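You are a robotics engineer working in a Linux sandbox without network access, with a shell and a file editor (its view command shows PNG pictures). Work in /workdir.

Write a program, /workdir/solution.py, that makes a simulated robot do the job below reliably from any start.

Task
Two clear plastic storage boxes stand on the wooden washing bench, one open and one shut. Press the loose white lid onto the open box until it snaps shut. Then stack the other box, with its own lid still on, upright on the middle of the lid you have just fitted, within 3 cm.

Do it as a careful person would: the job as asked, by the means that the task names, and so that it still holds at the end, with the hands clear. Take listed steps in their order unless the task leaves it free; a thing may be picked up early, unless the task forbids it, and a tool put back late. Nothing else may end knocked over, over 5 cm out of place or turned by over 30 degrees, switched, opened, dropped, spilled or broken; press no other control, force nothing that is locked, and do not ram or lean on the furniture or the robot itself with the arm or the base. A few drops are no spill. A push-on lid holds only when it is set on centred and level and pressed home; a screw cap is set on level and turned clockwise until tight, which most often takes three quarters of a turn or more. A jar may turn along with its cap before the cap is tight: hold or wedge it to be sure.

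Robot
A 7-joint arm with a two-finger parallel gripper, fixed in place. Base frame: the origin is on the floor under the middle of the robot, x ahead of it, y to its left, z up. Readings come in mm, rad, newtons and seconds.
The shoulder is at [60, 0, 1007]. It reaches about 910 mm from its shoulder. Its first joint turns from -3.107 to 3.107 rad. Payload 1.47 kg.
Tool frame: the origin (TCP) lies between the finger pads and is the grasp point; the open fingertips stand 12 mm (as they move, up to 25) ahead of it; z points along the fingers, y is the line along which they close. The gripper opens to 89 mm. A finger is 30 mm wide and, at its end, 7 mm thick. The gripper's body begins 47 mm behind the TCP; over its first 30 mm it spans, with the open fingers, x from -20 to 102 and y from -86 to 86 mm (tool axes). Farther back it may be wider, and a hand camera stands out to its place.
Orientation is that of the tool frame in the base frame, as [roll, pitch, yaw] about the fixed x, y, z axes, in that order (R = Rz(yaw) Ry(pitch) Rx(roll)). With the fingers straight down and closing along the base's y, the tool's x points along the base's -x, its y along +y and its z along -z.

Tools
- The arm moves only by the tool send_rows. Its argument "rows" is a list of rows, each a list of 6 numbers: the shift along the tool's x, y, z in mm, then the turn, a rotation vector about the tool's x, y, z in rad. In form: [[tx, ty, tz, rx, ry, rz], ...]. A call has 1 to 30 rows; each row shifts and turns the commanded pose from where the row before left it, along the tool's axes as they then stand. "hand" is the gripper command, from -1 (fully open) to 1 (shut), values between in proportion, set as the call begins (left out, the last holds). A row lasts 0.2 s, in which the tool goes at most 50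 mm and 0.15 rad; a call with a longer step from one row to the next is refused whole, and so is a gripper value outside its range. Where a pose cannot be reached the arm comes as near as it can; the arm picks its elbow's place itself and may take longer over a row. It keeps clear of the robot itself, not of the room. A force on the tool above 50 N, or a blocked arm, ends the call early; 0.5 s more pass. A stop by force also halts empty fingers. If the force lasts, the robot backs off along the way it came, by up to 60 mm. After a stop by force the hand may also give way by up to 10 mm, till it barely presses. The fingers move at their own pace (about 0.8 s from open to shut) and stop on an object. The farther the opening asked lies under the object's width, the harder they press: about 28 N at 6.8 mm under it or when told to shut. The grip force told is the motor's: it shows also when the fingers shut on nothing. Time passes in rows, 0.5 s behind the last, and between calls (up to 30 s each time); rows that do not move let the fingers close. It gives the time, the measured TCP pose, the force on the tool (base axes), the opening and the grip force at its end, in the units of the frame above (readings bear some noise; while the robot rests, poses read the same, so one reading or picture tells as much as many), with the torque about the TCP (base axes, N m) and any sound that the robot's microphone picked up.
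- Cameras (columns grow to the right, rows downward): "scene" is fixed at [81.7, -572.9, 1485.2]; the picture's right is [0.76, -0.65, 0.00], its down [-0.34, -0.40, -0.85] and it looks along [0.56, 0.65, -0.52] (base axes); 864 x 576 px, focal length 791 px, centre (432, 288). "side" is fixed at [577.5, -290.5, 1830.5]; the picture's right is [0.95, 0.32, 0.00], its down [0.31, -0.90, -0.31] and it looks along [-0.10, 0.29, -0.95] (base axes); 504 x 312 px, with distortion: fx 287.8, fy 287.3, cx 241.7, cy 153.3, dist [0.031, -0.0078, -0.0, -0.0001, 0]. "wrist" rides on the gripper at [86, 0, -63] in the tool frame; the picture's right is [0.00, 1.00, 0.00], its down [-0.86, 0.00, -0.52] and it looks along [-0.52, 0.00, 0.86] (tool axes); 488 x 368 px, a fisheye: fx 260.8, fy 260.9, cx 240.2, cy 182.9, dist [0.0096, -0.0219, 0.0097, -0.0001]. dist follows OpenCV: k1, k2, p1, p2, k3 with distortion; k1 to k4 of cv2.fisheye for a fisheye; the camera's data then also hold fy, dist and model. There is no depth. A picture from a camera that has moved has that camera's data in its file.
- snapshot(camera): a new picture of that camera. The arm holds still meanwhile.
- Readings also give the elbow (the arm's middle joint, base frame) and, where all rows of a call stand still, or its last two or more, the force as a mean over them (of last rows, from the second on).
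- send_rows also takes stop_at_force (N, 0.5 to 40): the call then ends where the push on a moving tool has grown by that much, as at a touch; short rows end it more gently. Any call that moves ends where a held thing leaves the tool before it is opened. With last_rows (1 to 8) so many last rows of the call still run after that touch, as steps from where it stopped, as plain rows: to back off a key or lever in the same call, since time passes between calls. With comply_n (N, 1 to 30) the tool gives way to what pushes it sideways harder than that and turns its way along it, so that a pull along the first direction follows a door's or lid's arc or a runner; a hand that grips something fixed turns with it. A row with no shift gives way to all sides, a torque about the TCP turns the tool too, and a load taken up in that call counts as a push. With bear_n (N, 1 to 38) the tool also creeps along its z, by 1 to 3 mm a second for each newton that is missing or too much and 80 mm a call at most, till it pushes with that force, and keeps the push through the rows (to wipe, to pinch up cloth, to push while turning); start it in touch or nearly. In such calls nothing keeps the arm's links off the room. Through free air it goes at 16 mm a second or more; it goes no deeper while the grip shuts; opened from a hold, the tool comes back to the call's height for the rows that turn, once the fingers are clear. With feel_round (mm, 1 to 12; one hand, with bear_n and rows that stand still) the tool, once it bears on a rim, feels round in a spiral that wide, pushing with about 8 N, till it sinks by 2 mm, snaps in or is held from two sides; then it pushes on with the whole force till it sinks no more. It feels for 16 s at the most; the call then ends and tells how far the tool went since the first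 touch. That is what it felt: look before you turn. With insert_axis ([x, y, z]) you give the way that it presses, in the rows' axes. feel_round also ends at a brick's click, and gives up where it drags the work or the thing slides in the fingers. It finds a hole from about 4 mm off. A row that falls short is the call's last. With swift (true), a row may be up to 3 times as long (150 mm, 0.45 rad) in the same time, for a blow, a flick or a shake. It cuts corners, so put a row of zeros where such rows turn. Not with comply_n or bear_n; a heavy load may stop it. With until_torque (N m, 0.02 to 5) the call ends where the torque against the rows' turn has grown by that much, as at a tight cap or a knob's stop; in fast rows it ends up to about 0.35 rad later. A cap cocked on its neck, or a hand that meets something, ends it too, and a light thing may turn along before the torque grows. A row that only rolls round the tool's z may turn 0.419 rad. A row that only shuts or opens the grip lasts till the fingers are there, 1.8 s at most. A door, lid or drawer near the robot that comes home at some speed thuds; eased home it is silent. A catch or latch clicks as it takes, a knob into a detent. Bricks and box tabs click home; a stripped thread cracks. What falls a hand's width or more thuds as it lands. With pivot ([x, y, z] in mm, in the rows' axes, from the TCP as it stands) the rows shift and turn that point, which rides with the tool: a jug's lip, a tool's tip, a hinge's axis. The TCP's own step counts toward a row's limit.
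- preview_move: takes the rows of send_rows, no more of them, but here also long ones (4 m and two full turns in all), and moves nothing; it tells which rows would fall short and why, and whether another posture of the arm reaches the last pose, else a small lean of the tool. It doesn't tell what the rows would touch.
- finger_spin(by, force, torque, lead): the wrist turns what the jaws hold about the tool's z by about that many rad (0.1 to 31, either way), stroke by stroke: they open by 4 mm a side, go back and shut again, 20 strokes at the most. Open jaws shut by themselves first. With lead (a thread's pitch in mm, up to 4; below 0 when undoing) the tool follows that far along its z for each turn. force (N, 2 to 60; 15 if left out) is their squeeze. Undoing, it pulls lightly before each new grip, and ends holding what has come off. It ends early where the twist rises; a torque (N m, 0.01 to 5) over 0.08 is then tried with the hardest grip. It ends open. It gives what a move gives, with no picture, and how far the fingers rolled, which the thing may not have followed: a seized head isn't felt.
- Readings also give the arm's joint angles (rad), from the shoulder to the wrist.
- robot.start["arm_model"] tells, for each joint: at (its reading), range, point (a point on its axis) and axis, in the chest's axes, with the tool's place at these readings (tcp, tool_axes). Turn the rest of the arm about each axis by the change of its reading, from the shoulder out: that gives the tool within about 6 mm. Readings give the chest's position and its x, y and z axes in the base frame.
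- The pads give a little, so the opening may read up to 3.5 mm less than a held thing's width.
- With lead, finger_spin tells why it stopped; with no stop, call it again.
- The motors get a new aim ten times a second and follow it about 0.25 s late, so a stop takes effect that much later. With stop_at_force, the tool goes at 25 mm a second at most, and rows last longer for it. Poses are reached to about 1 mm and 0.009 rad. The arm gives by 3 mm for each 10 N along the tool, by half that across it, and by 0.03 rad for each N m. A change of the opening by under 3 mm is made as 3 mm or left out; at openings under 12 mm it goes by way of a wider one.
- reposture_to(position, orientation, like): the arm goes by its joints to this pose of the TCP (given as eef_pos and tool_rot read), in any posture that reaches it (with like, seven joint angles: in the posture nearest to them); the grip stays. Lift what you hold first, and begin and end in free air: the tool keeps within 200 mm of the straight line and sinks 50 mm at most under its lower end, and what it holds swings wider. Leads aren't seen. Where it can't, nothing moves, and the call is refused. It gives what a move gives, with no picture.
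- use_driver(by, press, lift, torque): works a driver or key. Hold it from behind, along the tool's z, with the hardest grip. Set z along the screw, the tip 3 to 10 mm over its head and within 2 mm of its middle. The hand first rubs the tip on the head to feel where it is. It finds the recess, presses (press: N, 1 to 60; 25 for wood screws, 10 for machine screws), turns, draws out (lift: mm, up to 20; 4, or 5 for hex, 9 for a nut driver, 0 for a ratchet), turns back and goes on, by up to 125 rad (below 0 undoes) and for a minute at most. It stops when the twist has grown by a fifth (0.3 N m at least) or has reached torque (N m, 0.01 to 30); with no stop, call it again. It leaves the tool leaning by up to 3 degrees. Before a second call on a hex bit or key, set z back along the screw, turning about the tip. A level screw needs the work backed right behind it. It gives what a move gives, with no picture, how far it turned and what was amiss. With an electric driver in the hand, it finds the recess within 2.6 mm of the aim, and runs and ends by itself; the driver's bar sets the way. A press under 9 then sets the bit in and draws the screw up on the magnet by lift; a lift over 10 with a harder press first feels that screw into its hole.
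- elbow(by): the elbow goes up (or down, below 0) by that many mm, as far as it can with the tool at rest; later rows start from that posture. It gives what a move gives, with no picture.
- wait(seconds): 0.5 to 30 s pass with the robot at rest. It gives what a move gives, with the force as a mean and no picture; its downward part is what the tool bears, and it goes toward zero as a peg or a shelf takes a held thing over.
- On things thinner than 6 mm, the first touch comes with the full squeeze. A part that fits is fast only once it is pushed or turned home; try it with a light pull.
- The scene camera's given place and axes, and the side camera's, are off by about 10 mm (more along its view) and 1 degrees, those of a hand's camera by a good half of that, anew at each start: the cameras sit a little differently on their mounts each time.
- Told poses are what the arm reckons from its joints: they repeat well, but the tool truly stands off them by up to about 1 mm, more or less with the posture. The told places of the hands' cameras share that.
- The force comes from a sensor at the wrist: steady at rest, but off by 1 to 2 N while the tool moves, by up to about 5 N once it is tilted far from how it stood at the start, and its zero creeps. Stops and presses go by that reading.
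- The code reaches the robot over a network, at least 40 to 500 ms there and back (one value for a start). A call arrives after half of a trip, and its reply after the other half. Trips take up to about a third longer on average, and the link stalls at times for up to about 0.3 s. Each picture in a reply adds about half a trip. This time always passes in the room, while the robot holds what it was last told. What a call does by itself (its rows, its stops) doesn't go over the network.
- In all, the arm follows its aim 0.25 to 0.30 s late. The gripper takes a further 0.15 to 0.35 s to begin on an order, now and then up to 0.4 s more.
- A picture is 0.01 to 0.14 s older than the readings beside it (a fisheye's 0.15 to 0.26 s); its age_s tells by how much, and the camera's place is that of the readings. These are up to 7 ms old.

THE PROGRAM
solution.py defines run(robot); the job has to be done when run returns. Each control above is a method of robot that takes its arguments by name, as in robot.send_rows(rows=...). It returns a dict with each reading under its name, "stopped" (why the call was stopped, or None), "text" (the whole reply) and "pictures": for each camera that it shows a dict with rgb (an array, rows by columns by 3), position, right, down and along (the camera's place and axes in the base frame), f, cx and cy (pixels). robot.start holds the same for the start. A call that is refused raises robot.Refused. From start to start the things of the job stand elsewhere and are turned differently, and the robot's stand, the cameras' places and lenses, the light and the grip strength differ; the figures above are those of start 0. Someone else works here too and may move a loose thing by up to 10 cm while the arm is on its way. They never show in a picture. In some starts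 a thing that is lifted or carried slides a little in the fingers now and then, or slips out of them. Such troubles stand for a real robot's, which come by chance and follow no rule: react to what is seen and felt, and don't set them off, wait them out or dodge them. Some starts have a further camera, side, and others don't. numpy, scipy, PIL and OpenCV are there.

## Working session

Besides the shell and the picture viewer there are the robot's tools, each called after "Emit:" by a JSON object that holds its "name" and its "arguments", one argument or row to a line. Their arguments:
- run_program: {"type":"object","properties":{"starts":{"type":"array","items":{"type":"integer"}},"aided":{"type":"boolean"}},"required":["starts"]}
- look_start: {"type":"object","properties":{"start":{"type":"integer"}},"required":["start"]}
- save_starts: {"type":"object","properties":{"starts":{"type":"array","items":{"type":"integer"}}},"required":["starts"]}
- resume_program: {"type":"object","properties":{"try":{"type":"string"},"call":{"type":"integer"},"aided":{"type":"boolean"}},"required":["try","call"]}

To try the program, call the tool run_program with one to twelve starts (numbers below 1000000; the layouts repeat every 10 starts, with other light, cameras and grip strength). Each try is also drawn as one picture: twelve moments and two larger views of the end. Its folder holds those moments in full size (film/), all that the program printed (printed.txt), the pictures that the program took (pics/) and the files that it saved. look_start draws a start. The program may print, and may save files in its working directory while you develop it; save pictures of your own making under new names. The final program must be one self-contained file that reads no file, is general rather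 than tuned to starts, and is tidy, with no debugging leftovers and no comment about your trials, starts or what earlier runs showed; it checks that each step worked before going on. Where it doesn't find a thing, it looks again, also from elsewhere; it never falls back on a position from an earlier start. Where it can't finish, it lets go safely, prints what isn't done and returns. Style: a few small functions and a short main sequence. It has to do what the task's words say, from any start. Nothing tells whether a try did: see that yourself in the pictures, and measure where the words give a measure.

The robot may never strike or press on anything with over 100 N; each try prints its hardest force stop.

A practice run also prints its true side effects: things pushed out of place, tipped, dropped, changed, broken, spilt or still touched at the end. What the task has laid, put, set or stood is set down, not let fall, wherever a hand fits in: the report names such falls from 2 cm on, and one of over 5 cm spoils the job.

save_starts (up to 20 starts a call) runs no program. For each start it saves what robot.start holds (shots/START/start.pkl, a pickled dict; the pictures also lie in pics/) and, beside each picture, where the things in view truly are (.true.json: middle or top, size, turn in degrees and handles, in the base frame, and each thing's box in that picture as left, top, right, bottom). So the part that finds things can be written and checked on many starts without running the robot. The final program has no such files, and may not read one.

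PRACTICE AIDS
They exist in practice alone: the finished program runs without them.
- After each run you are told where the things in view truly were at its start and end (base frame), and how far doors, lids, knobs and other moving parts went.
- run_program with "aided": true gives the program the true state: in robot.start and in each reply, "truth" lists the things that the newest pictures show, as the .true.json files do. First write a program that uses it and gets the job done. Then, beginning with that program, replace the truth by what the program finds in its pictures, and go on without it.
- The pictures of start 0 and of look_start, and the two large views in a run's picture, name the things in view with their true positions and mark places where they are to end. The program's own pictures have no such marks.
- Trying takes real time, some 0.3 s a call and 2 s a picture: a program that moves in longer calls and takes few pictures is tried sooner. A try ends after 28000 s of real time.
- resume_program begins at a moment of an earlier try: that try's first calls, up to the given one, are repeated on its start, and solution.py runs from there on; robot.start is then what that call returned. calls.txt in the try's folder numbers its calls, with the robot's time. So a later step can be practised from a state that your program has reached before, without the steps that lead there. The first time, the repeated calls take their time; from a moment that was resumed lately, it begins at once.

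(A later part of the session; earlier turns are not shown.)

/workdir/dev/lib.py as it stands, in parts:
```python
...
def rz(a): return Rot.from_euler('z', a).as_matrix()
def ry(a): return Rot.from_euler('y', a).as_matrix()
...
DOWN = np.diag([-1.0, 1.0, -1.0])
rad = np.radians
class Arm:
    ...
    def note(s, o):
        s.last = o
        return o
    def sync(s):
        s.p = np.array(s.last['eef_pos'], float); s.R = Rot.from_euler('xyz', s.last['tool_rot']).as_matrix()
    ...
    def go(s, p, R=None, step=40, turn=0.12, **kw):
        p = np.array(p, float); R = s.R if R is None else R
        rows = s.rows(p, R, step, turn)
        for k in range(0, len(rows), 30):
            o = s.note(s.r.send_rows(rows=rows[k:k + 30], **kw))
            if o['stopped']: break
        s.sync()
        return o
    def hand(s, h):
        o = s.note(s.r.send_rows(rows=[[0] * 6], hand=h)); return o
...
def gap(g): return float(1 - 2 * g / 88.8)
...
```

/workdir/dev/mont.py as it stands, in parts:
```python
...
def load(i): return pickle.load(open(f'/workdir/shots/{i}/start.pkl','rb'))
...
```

```bash
cd /workdir; d=$(ls -d runs/*|tail -1); head -12 $d/printed.txt | cut -c1-200
```

```text
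(0, 0, 0) dp [ 0.17 -0.61  9.  ] [0.2, 0.0, -0.3] [-0.01, 0.03, 0.01] 12.0 [([588.0, 264.0, 880.0], -111.0, 0), ([588.0, 264.0, 918.0], -111.0, 0)]
(1, 0, 0) dp [ 0.25 -0.09 10.2 ] [0.0, -0.2, 0.4] [0.05, -0.06, -0.01] 12.0 [([588.0, 264.0, 880.0], -111.0, 0), ([589.0, 264.0, 919.0], -111.0, 0)]
(2, 0, 0) dp [ 0.14 -0.17  9.9 ] [0.1, 0.0, 0.4] [0.02, -0.02, 0.01] 12.0 [([588.0, 264.0, 880.0], -111.0, 0), ([590.0, 264.0, 919.0], -111.0, 0)]
(3, 0, 0) dp [-0.02  0.15 10.  ] [0.2, -0.2, 0.2] [0.05, 0.0, 0.01] 12.0 [([588.0, 264.0, 880.0], -111.0, 0), ([591.0, 264.0, 919.0], -111.0, 0)]
(-1, 0, 0) dp [ 0.43 -0.36  9.3 ] [-0.2, -0.1, -0.4] [0.01, -0.03, 0.01] 12.0 [([588.0, 264.0, 880.0], -111.0, 0), ([587.0, 265.0, 919.0], -111.0, 1)]
(-2, 0, 0) dp [-0.23  0.61  8.9 ] [0.0, -0.2, 0.2] [-0.04, 0.03, 0.0] 12.0 [([587.0, 264.0, 880.0], -111.0, 0), ([586.0, 266.0, 919.0], -111.0, 1)]
(-3, 0, 0) dp [-0.04 -0.34  9.1 ] [-0.4, -0.2, 0.2] [0.0, -0.05, 0.01] 12.0 [([587.0, 264.0, 880.0], -111.0, 0), ([585.0, 265.0, 919.0], -111.0, 1)]
(0, 1, 0) dp [ 0.69  0.09 10.2 ] [-0.3, -0.6, 0.5] [0.09, 0.0, 0.02] 12.0 [([587.0, 264.0, 880.0], -111.0, 0), ([589.0, 265.0, 920.0], -111.0, 1)]
(0, 2, 0) dp [ 0.06 -0.08  9.9 ] [-0.3, -0.3, 0.3] [0.04, -0.02, 0.01] 12.0 [([587.0, 264.0, 880.0], -111.0, 0), ([589.0, 267.0, 919.0], -111.0, 1)]
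(0, 3, 0) dp [ 0.44 -0.4  10.  ] [-0.2, -0.3, 0.0] [0.04, -0.01, 0.01] 12.0 [([587.0, 264.0, 880.0], -111.0, 0), ([589.0, 267.0, 919.0], -111.0, 0)]
(0, -1, 0) dp [ 0.17  0.39 10.1 ] [-0.6, -0.3, 0.8] [0.06, -0.03, 0.02] 12.0 [([588.0, 264.0, 880.0], -110.0, 0), ([588.0, 264.0, 919.0], -111.0, 1)]
(0, -2, 0) dp [-0.88 -0.62  9.4 ] [-0.1, -0.2, 0.0] [0.06, -0.01, 0.01] 12.0 [([587.0, 263.0, 880.0], -111.0, 0), ([586.0, 263.0, 919.0], -111.0, 0)]
```

```bash
cd /workdir; cat >> dev/lib.py <<'E'
def path(a, poses, **kw):
    rows=[]; p,R=a.p,a.R
    for q,Q in poses:
        rows.append([float(v) for v in (*(R.T@(q-p)),*Rot.from_matrix(R.T@Q).as_rotvec())]); p,R=q,Q
    for k in range(0,len(rows),30):
        o=a.note(a.r.send_rows(rows=rows[k:k+30],**kw))
        if o['stopped']: break
    a.sync(); return o
E
cat > dev/e1.py <<'E'
def run(robot):
    a = Arm(robot)
    G=rz(rad(90))@DOWN; off=np.array([-42.5,0,4.5+25.3]); piv=np.array([-45.5,0,0.3])
    o=robot.snapshot(camera='wrist')
    for (dw,dl,dy) in ((0,0,0),(2,0,0),(-2,0,0),(0,2,0),(0,-2,0),(0,4,0),(0,-4,0),(0,0,2),(0,0,-2),(2,3,2),(-2,-3,2),(2,-3,-2),(-2,3,-2),(0,0,4)):
        T=[t for t in o['truth'] if t['name']=='food box' and t['centre'][1]>100][0]
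        Y=rz(rad(T['yaw']+90+dy)); b=np.array([*T['centre'][:2],911.])+Y@np.array([dw,dl,0])
        def pose(th,d,h):
            L=Y@ry(-rad(th)); return b+Y@np.array([-45+d,0,h])+L@(off-piv), L@G
        a.go(*pose(14,-15,25)); a.go(*pose(14,-15,3),step=5)
        o=path(a,[pose(14,d,3) for d in np.linspace(-13,3,9)]+[pose(14*(1-s),3+2.5*s,3-s) for s in np.linspace(0.1,1,10)])
        F=o['force']
        p,R=pose(0,5.5,-3)
        o=a.go(p,R,step=1,stop_at_force=1.5)
        T=[(t['centre'],t['yaw'],t['tilt']) for t in o['truth'] if t['name'] in('lid','food box') and t['centre'][1]>100]
        print((dw,dl,dy),'h',round(a.p[2]-p[2]-3,1),F,o['finger_gap'],T)
        o=a.go(p+[0,0,26],R,step=5)
E
cat dev/lib.py dev/e1.py > solution.py
```

```text
(no output)
```

Emit:
{"name": "resume_program", "arguments": {
  "try": "004_start0",
  "call": 10,
  "aided": true
}}

```text
start 0: the program ran to its end; ended at 171 s after 71 calls; force stops 0; side effects: none; picture: runs/007_start0/film.png
truly, at the start (base frame, mm): food box middle [588.0, 264.0, 880.0], turned -111.0 degrees; food box middle [649.0, -270.0, 880.0], turned -90.0 degrees; lid middle [610.0, -30.0, 863.0], turned -90.0 degrees; lid middle [649.0, -270.0, 909.0], turned -90.0 degrees
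truly, at the end (base frame, mm): food box middle [588.0, 264.0, 880.0], turned -111.0 degrees; food box middle [649.0, -270.0, 880.0], turned -90.0 degrees; lid middle [622.0, 82.0, 863.0], turned -93.0 degrees; scrubbing brush middle [820.0, 420.0, 869.0], turned -70.0 degrees; clothes peg middle [966.0, 246.0, 859.0], turned -91.0 degrees; peg jaw middle [967.0, 353.0, 859.0], turned to -0.0 degrees (shut 0.0, open 20.0); water pitcher middle [836.0, 590.0, 935.0], turned -125.0 degrees; peg jaw middle [980.0, 239.0, 859.0], turned to -0.0 degrees (shut 0.0, open 20.0); clothes peg middle [990.0, 240.0, 859.0], turned -92.0 degrees
truly, parts that move: peg jaw turns from 0 (shut) to 20 (open) degrees: -0 at the start, -0 to -0 on the way, -0 at the end; peg jaw turns from 0 (shut) to 20 (open) degrees: -0 at the start, -0 to -0 on the way, -0 at the end; peg jaw turns from 0 (shut) to 20 (open) degrees: -0 at the start, -0 to -0 on the way, -0 at the end
(0, 0, 0) h -3.1 [0.1, -0.1, 0.0] 0.0 [([588.0, 264.0, 880.0], -111.0, 0)]
(2, 0, 0) h -2.9 [0.0, 0.0, 0.0] 0.0 [([588.0, 264.0, 880.0], -111.0, 0)]
(-2, 0, 0) h -3.3 [0.0, 0.1, 0.0] 0.0 [([588.0, 264.0, 880.0], -111.0, 0)]
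(0, 2, 0) h -3.2 [0.1, -0.3, 0.0] 0.0 [([588.0, 264.0, 880.0], -111.0, 0)]
(0, -2, 0) h -3.4 [-0.2, -0.2, -0.2] 0.0 [([588.0, 264.0, 880.0], -111.0, 0)]
(0, 4, 0) h -3.2 [0.0, 0.0, 0.0] 0.0 [([588.0, 264.0, 880.0], -111.0, 0)]
(0, -4, 0) h -3.4 [-0.1, -0.1, -0.1] 0.0 [([588.0, 264.0, 880.0], -111.0, 0)]
(0, 0, 2) h -2.9 [-0.1, -0.1, -0.4] 0.0 [([588.0, 264.0, 880.0], -111.0, 0)]
(0, 0, -2) h -2.8 [0.2, 0.2, -0.4] 0.0 [([588.0, 264.0, 880.0], -111.0, 0)]
(2, 3, 2) h -3.1 [0.0, 0.1, -0.3] 0.0 [([588.0, 264.0, 880.0], -111.0, 0)]
(-2, -3, 2) h -2.4 [0.0, -0.1, -0.2] 0.0 [([588.0, 264.0, 880.0], -111.0, 0)]
(2, -3, -2) h -3.4 [0.0, 0.0, -0.2] 0.0 [([588.0, 264.0, 880.0], -111.0, 0)]
(-2, 3, -2) h -2.9 [0.1, 0.1, 0.0] 0.0 [([588.0, 264.0, 880.0], -111.0, 0)]
(0, 0, 4) h -3.0 [-0.2, 0.1, -0.2] 0.0 [([588.0, 264.0, 880.0], -111.0, 0)]
```

```bash
cd /workdir; d=$(ls -d runs/*|tail -1); head -5 $d/printed.txt | cut -c1-200
```

```text
(0, 0, 0) h -3.1 [0.1, -0.1, 0.0] 0.0 [([588.0, 264.0, 880.0], -111.0, 0)]
(2, 0, 0) h -2.9 [0.0, 0.0, 0.0] 0.0 [([588.0, 264.0, 880.0], -111.0, 0)]
(-2, 0, 0) h -3.3 [0.0, 0.1, 0.0] 0.0 [([588.0, 264.0, 880.0], -111.0, 0)]
(0, 2, 0) h -3.2 [0.1, -0.3, 0.0] 0.0 [([588.0, 264.0, 880.0], -111.0, 0)]
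(0, -2, 0) h -3.4 [-0.2, -0.2, -0.2] 0.0 [([588.0, 264.0, 880.0], -111.0, 0)]
```

View /workdir/runs/007_start0/film.png

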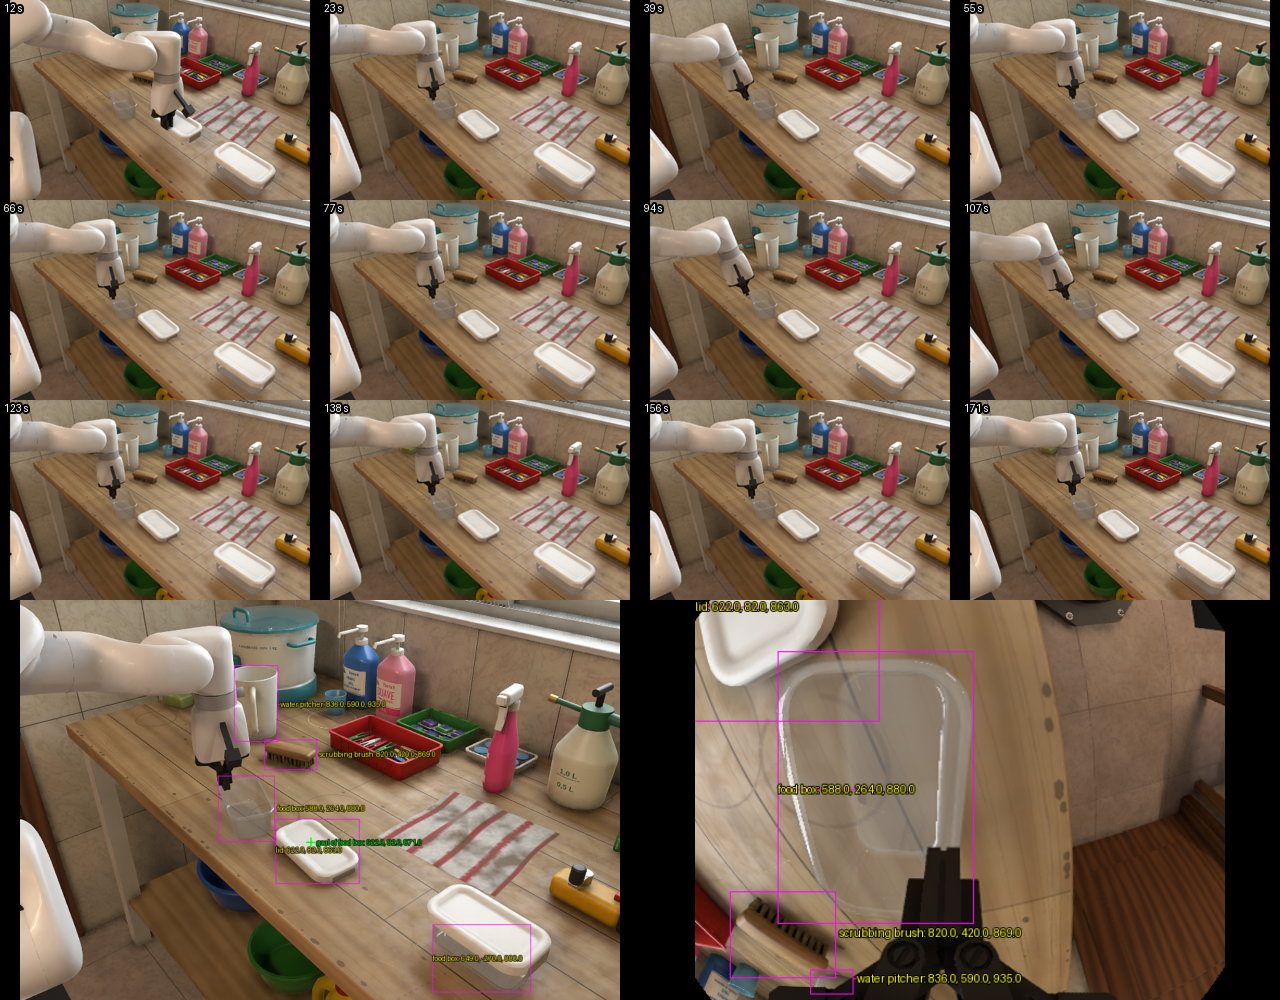

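```bash
cd /workdir; head -16 runs/007_start0/calls.txt; ls runs/007_start0/pics | head -20
```

```text
1 3.5 s send_rows
2 4.3 s send_rows
3 6.5 s send_rows
4 8.0 s send_rows
5 8.9 s send_rows
6 10.0 s send_rows
7 11.7 s wait
8 11.8 s snapshot
9 12.1 s snapshot
10 13.8 s send_rows
11 13.9 s snapshot
12 15.5 s send_rows
13 17.2 s send_rows
14 21.7 s send_rows
15 23.3 s send_rows
16 25.2 s send_rows
015_wrist.json
015_wrist.png
```

```bash
cd /workdir; sed -i "s/    o=robot.snapshot(camera='wrist')/    a.go([548,280,965],rz(rad(-21))@G,step=20); a.say(); o=robot.snapshot(camera='wrist')\n    if a.last['finger_gap']<5: return/" dev/e1.py; cat dev/lib.py dev/e1.py > solution.py
```

```text
(no output)
```

Emit:
{"name": "resume_program", "arguments": {
  "try": "004_start0",
  "call": 9,
  "aided": true
}}

```text
start 0: the program ran to its end; ended at 169 s after 72 calls; force stops 0; side effects: none; picture: runs/008_start0/film.png
truly, at the start (base frame, mm): food box middle [588.0, 264.0, 880.0], turned -111.0 degrees; food box middle [649.0, -270.0, 880.0], turned -90.0 degrees; lid middle [610.0, -30.0, 863.0], turned -90.0 degrees; lid middle [649.0, -270.0, 909.0], turned -90.0 degrees
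truly, at the end (base frame, mm): food box middle [604.0, 255.0, 880.0], turned -112.0 degrees; food box middle [649.0, -270.0, 880.0], turned -90.0 degrees; lid middle [596.0, 258.0, 915.0], turned -112.0 degrees; scrubbing brush middle [820.0, 420.0, 869.0], turned -70.0 degrees; clothes peg middle [966.0, 246.0, 859.0], turned -91.0 degrees; peg jaw middle [967.0, 353.0, 859.0], turned to -0.0 degrees (shut 0.0, open 20.0); peg jaw middle [980.0, 239.0, 859.0], turned to -0.0 degrees (shut 0.0, open 20.0); water pitcher middle [836.0, 590.0, 935.0], turned -125.0 degrees; clothes peg middle [990.0, 240.0, 859.0], turned -92.0 degrees
truly, parts that move: torch crank turns from 0 (shut) to 360 (open) degrees: 0 at the start, 0 to 0 on the way, 0 at the end; torch switch slides from 0 (shut) to 8 (open) mm: 0 at the start, 0 to 0 on the way, 0 at the end; peg jaw turns from 0 (shut) to 20 (open) degrees: -0 at the start, -0 to -0 on the way, -0 at the end; peg jaw turns from 0 (shut) to 20 (open) degrees: -0 at the start, -0 to -0 on the way, -0 at the end; peg jaw turns from 0 (shut) to 20 (open) degrees: -0 at the start, -0 to -0 on the way, -0 at the end; peg jaw turns from 0 (shut) to 20 (open) degrees: -0 at the start, -0 to -0 on the way, -0 at the end
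 t 16.1 p [549.6 280.  965.4] r [-3.14  0.   -1.94] F [-0.1 -0.3 -0.3] M [ 0.03 -0.01  0.01] gap 12.0 g 28.0 stop  []
(0, 0, 0) h 0.0 [0.2, -0.1, -0.3] 12.0 [([593.0, 261.0, 880.0], -111.0, 0), ([593.0, 261.0, 911.0], -111.0, 0)]
(2, 0, 0) h 0.1 [-0.1, -0.1, -0.5] 12.0 [([600.0, 258.0, 880.0], -111.0, 0), ([600.0, 258.0, 911.0], -111.0, 1)]
(-2, 0, 0) h 0.1 [0.0, -0.1, -0.4] 12.0 [([603.0, 256.0, 880.0], -111.0, 0), ([603.0, 256.0, 911.0], -111.0, 1)]
(0, 2, 0) h 0.7 [-0.3, -0.2, -0.2] 0.0 [([604.0, 255.0, 880.0], -112.0, 0), ([595.0, 259.0, 915.0], -112.0, 10)]
(0, -2, 0) h -0.5 [0.1, -0.2, -0.2] 0.0 [([604.0, 255.0, 880.0], -112.0, 0), ([595.0, 259.0, 915.0], -112.0, 10)]
(0, 4, 0) h -0.3 [0.1, -0.1, -0.1] 0.0 [([604.0, 255.0, 880.0], -112.0, 0), ([595.0, 259.0, 915.0], -112.0, 10)]
(0, -4, 0) h -0.3 [-0.4, 0.0, -0.2] 0.0 [([604.0, 255.0, 880.0], -112.0, 0), ([595.0, 259.0, 915.0], -112.0, 10)]
(0, 0, 2) h -0.5 [0.0, 0.0, 0.0] 0.0 [([604.0, 255.0, 880.0], -112.0, 0), ([594.0, 259.0, 915.0], -112.0, 10)]
(0, 0, -2) h -0.3 [-0.3, 0.0, -0.4] 0.0 [([604.0, 255.0, 880.0], -112.0, 0), ([595.0, 259.0, 915.0], -112.0, 10)]
(2, 3, 2) h -0.2 [-0.1, 0.0, -0.3] 0.0 [([604.0, 255.0, 880.0], -112.0, 0), ([595.0, 259.0, 915.0], -112.0, 10)]
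(-2, -3, 2) h -0.7 [-0.2, 0.0, -0.6] 0.0 [([604.0, 255.0, 880.0], -112.0, 0), ([595.0, 258.0, 915.0], -112.0, 10)]
(2, -3, -2) h -0.1 [0.1, 0.1, -0.1] 0.0 [([604.0, 255.0, 880.0], -112.0, 0), ([596.0, 259.0, 915.0], -112.0, 10)]
(-2, 3, -2) h -1.0 [0.0, -0.1, -0.2] 0.0 [([604.0, 255.0, 880.0], -112.0, 0), ([595.0, 259.0, 915.0], -112.0, 10)]
(0, 0, 4) h -0.3 [-0.2, 0.2, -0.4] 0.0 [([604.0, 255.0, 880.0], -112.0, 0), ([596.0, 258.0, 915.0], -112.0, 10)]
```

```bash
cd /workdir; cat > dev/e1.py <<'E'
def run(robot):
    a = Arm(robot)
    G=rz(rad(90))@DOWN; off=np.array([-42.5,0,4.5+25.3]); piv=np.array([-45.5,0,0.3])
    a.go([548,280,965],rz(rad(-21))@G,step=20); o=robot.snapshot(camera='wrist')
    sg=1
    for (dw,dl,dy) in ((0,2,0),(0,-2,0),(0,4,0),(0,-4,0),(0,0,2),(0,0,-2),(2,3,2),(-2,-3,2),(2,-3,-2),(-2,3,-2),(0,0,4),(0,6,0),(0,-6,0)):
        if a.last['finger_gap']<5: print('lost'); return
        T=[t for t in o['truth'] if t['name']=='food box' and t['centre'][1]>100][0]
        Y=rz(rad(T['yaw']+90+dy)); b=np.array([*T['centre'][:2],911.])+Y@np.array([dw,dl,0])
        def pose(th,d,h):
            L=Y@ry(-rad(th)); return b+Y@np.array([-45+d,0,h])+L@(off-piv), L@G
        a.go(*pose(14,-15,25)); a.go(*pose(14,-15,3),step=5)
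        o=path(a,[pose(14,d,3) for d in np.linspace(-13,3,9)]+[pose(14*(1-s),3+2.5*s,3-s) for s in np.linspace(0.1,1,10)])
        T1=[(t['centre'],t['yaw'],t['tilt']) for t in o['truth'] if t['name'] in('lid','food box') and t['centre'][1]>100]; g=o['finger_gap']
        p,R=pose(0,5.5,0)
        o=a.hand(gap(30))
        T=[(t['centre'],t['yaw'],t['tilt']) for t in o['truth'] if t['name'] in('lid','food box') and t['centre'][1]>100]
        print((dw,dl,dy),g,T1[1:],T)
        a.go(a.p+[0,0,10])
        Y=rz(rad(T[1][1]+90)); p=np.array(T[1][0])+Y@off
        a.go(p+[0,0,8],Y@G); a.go(p+[0,0,-4],step=1,stop_at_force=1); a.hand(1)
        o=a.go(p+[0,0,26],step=5)
E
cat dev/lib.py dev/e1.py > solution.py
cat > dev/ik.py <<'E'
import pickle,numpy as np
from scipy.spatial.transform import Rotation as Rot
from scipy.optimize import least_squares
S=[pickle.load(open(f'/workdir/shots/{i}/start.pkl','rb')) for i in range(20)]
for s in S: print(s['joint angles'],s['chest position'],s['arm_model']['point'][0])
m=S[0]['arm_model']
def fk(q):
    R=np.eye(3);t=np.zeros(3)
    for k in range(7):
        Q=Rot.from_rotvec(np.array(m['axis'][k])*(q[k]-m['at'][k])).as_matrix();p=np.array(m['point'][k])
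        t=t+R@(p-Q@p);R=R@Q
    return R@np.array(m['tcp'])+t+[0,0,1007],R@np.array(m['tool_axes']).T
for z in(893,940,1020,1060,1150):
  out=[]
  for tilt in(-14,0,14,30):
    R=Rot.from_euler('y',-np.radians(tilt)).as_matrix()@np.diag([-1,1,-1])
    def f(q):
        p,Q=fk(q);return np.r_[(p[0]-1200)*.001,p[1],p[2]-z,100*Rot.from_matrix(R.T@Q).as_rotvec()]
    r=least_squares(f,[0,.8,0,2.2,0,1.4,0]);out.append(round(fk(r.x)[0][0]-60))
  print(z,out,r.x.round(2))
E
python3 dev/ik.py
```

```text
[-1.463, -1.056, 0.754, 2.032, 0.688, 1.927, 2.391] [0.1, 0.1, 1007.2] [60.0, 0.0, 0.0]
[1.407, -0.517, -0.696, 1.864, -0.323, 1.681, -2.4] [0.0, 0.1, 1006.9] [60.0, 0.0, 0.0]
[1.491, -0.651, -0.824, 1.665, -0.492, 1.909, -2.538] [-0.1, 0.1, 1007.0] [60.0, 0.0, 0.0]
[1.126, -0.738, -0.4, 1.991, -0.276, 1.836, -2.391] [0.3, 0.0, 1006.9] [60.0, 0.0, 0.0]
[0.873, -0.051, 0.033, 1.644, 0.002, 1.55, -2.236] [-0.1, -0.1, 1006.8] [60.0, 0.0, 0.0]
[-1.726, -0.78, 1.007, 1.834, 0.651, 1.749, 2.395] [-0.0, 0.2, 1006.9] [60.0, 0.0, 0.0]
[0.703, -0.211, -0.009, 1.913, -0.002, 1.442, -2.447] [0.0, -0.0, 1007.0] [60.0, 0.0, 0.0]
[-0.557, -0.047, -0.045, 1.531, -0.002, 1.66, 2.539] [-0.1, 0.1, 1007.0] [60.0, 0.0, 0.0]
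[-0.48, -0.185, -0.257, 1.747, -0.047, 1.574, 2.41] [-0.0, 0.0, 1006.9] [60.0, 0.0, 0.0]
[1.258, -0.621, -0.609, 2.03, -0.34, 1.639, -2.423] [-0.0, -0.1, 1007.1] [60.0, 0.0, 0.0]
[1.161, -0.569, -0.517, 2.094, -0.269, 1.555, -2.421] [-0.1, 0.1, 1006.8] [60.0, 0.0, 0.0]
[-0.49, -0.155, -0.239, 1.812, -0.037, 1.48, 2.421] [-0.1, 0.1, 1006.9] [60.0, 0.0, 0.0]
[-0.689, -0.18, 0.047, 1.772, 0.009, 1.552, 2.496] [0.1, -0.0, 1006.9] [60.0, 0.0, 0.0]
[-0.784, -0.204, 0.232, 1.639, 0.047, 1.7, 2.592] [-0.1, 0.0, 1007.0] [60.0, 0.0, 0.0]
[-1.37, -0.885, 0.771, 2.046, 0.585, 1.777, 2.459] [0.0, -0.0, 1007.1] [60.0, 0.0, 0.0]
[0.941, -0.215, 0.016, 1.648, 0.002, 1.707, -2.185] [0.0, -0.0, 1006.9] [60.0, 0.0, 0.0]
[-0.604, -0.101, 0.164, 1.73, 0.017, 1.511, 2.7] [-0.0, 0.2, 1006.9] [60.0, 0.0, 0.0]
[1.25, -0.63, -0.63, 2.129, -0.351, 1.546, -2.416] [-0.1, -0.1, 1007.0] [60.0, 0.0, 0.0]
[-1.555, -0.735, 0.806, 1.843, 0.522, 1.822, 2.388] [0.0, -0.0, 1007.0] [60.0, 0.0, 0.0]
[-1.482, -0.754, 0.726, 2.032, 0.476, 1.703, 2.302] [-0.2, -0.0, 1006.9] [60.0, 0.0, 0.0]
893 [647, 711, 773, 835] [-0.    1.3   0.    0.4  -0.    0.92  3.14]
940 [634, 699, 764, 829] [-0.    1.23  0.01  0.4  -0.01  0.99  3.14]
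1020 [604, 671, 739, 810] [ 0.    1.1  -0.    0.4   0.    1.12  3.14]
1060 [584, 651, 722, 796] [ 0.    7.32 -0.    0.4   0.   -5.1   3.14]
1150 [524, 595, 670, 754] [-3.14 -1.23  0.01  0.4   3.14  1.78  3.14]
```

Emit:
{"name": "resume_program", "arguments": {
  "try": "004_start0",
  "call": 9,
  "aided": true
}}

```text
start 0: the program ran to its end; ended at 87 s after 38 calls; force stops 0; side effects: none; picture: runs/009_start0/film.png
truly, at the start (base frame, mm): food box middle [588.0, 264.0, 880.0], turned -111.0 degrees; food box middle [649.0, -270.0, 880.0], turned -90.0 degrees; lid middle [610.0, -30.0, 863.0], turned -90.0 degrees; lid middle [649.0, -270.0, 909.0], turned -90.0 degrees
truly, at the end (base frame, mm): food box middle [616.0, 251.0, 880.0], turned -117.0 degrees; food box middle [649.0, -270.0, 880.0], turned -90.0 degrees; lid middle [607.0, 255.0, 919.0], turned -111.0 degrees; scrubbing brush middle [820.0, 420.0, 869.0], turned -70.0 degrees; clothes peg middle [966.0, 246.0, 859.0], turned -91.0 degrees; peg jaw middle [967.0, 353.0, 859.0], turned to -0.0 degrees (shut 0.0, open 20.0); peg jaw middle [980.0, 239.0, 859.0], turned to -0.0 degrees (shut 0.0, open 20.0); water pitcher middle [836.0, 590.0, 935.0], turned -125.0 degrees; clothes peg middle [990.0, 240.0, 859.0], turned -92.0 degrees
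truly, parts that move: torch crank turns from 0 (shut) to 360 (open) degrees: 0 at the start, 0 to 0 on the way, 0 at the end; peg jaw turns from 0 (shut) to 20 (open) degrees: -0 at the start, -0 to -0 on the way, -0 at the end; peg jaw turns from 0 (shut) to 20 (open) degrees: -0 at the start, -0 to -0 on the way, -0 at the end; peg jaw turns from 0 (shut) to 20 (open) degrees: -0 at the start, -0 to -0 on the way, -0 at the end; peg jaw turns from 0 (shut) to 20 (open) degrees: -0 at the start, -0 to -0 on the way, -0 at the end
(0, 2, 0) 12.0 [([593.0, 264.0, 913.0], -111.0, 1)] [([593.0, 263.0, 880.0], -111.0, 0), ([593.0, 263.0, 911.0], -111.0, 0)]
(0, -2, 0) 12.0 [([599.0, 260.0, 914.0], -111.0, 2)] [([599.0, 260.0, 880.0], -111.0, 0), ([599.0, 260.0, 911.0], -111.0, 0)]
(0, 4, 0) 12.0 [([606.0, 262.0, 916.0], -111.0, 3)] [([605.0, 262.0, 880.0], -111.0, 0), ([605.0, 262.0, 911.0], -111.0, 0)]
(0, -4, 0) 12.0 [([608.0, 254.0, 919.0], -111.0, 6)] [([616.0, 251.0, 880.0], -117.0, 0), ([607.0, 255.0, 919.0], -111.0, 11)]
lost
```

```bash
cd /workdir; cat > dev/lib2.py <<'E'
import numpy as np, cv2, pickle
from scipy.spatial.transform import Rotation
np.set_printoptions(precision=2, suppress=True, linewidth=150)
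rad=np.radians
def frame(p=(0, 0, 0), turn=(0, 0, 0)):
    T = np.eye(4); T[:3, :3], T[:3, 3] = Rotation.from_rotvec(turn).as_matrix(), p
    return T
def shift(x=0, y=0, z=0): return frame((x, y, z))
def spin(x=0, y=0, z=0): return frame(turn=np.radians((x, y, z)))
def rotvec(T): return Rotation.from_matrix(T[:3, :3]).as_rotvec()
def wrap(a): return (a + 180) % 360 - 180
def heading(T): return np.degrees(np.arctan2(T[1, 0] - T[0, 1]*0, T[0, 0]))
def bearing(T): return np.degrees(np.arctan2(T[1, 3], T[0, 3] - 60))
inv=np.linalg.inv
DOWN=spin(x=180)
CAM=shift(86,0,-63)@spin(y=-31.25)@spin(z=90)
class Arm:
    def __init__(s,robot): s.robot=robot; s.now=robot.start
    @property
    def pose(s):
        T=shift(*s.now['eef_pos']); T[:3,:3]=Rotation.from_euler('xyz',s.now['tool_rot']).as_matrix(); return T
    def follow(s,poses,**kw):
        poses=[s.pose]+list(poses)
        steps=[inv(a)@b for a,b in zip(poses,poses[1:])]
        rows=[[*map(float,d[:3,3]),*map(float,rotvec(d))] for d in steps]
        for k in range(0,len(rows),30):
            s.now=s.robot.send_rows(rows=rows[k:k+30],**kw)
            if s.now['stopped']: return False
        return True
    def move(s,goal,step=40,**kw):
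        A=s.pose
        turn=wrap(heading(goal)-bearing(goal))-wrap(heading(A)-bearing(A))+bearing(goal)-bearing(A)
        lean=rotvec(inv(A)@spin(z=-turn)@goal); d=goal[:3,3]-A[:3,3]
        n=int(max(np.linalg.norm(d)/step,(abs(rad(turn))+np.linalg.norm(lean))/0.13))+1
        poses=[]
        for u in np.arange(1,n+1)/n:
            T=spin(z=u*turn)@A@frame(turn=u*lean); T[:3,3]=A[:3,3]+u*d; poses.append(T)
        return s.follow(poses+[goal],**kw)
def eye(x,y,z,head,lean=0):
    return shift(x,y,z)@spin(z=head)@DOWN@spin(y=31.25-lean)@shift(-86,0,63)
def gap(g): return float(1 - 2 * g / 88.8)
E
cat > dev/e2.py <<'E'
def run(robot):
    a=Arm(robot); out=[]; things={}
    def snap(tag):
        o=robot.snapshot(camera='wrist'); out.append(dict(tag=tag,pic=o['pictures']['wrist'],pose=a.pose,gap=a.now['finger_gap'],truth=o['truth'],q=a.now['joint angles']))
        print(tag,a.now['t'],a.pose[:3,3],a.now['joint angles'],a.now['stopped'])
        for t in o['truth']:
            if t['name'] in('lid','food box'): things[(t['name'],t['centre'][2]>890 if t['name']=='lid' else t['centre'][1]>-100)]=t
    T=eye(640,-250,1250,0)
    try:
        a.now=robot.reposture_to(position=T[:3,3].tolist(),orientation=Rotation.from_matrix(T[:3,:3]).as_euler('xyz').tolist(),like=[-.4,0,0,1.7,0,1.2,0])
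    except robot.Refused as e:
        print('refused',e); return
    a.move(T,hand=gap(30)); snap('over')
    for y in (0,280):
        a.move(eye(660,y,1250,0)); snap('over')
    for key,tag in ((('food box',True),'box'),(('lid',False),'lid'),(('lid',True),'shut')):
        t=things[key]; c=t['centre']; top=t['foot_top_z'][1]
        b=np.degrees(np.arctan2(c[1],c[0]-60)); far=np.hypot(c[0]-60,c[1])>700
        for dh,h in ((-70,190),(0,230),(70,190)):
            if far: dh*=0.4
            T=shift(c[0],c[1],top)@spin(z=b+dh)@eye(-35,0,h,0); a.move(T); snap(tag)
    pickle.dump(out,open('views.pkl','wb'))
E
cat dev/lib2.py dev/e2.py > solution.py
```

```text
(no output)
```

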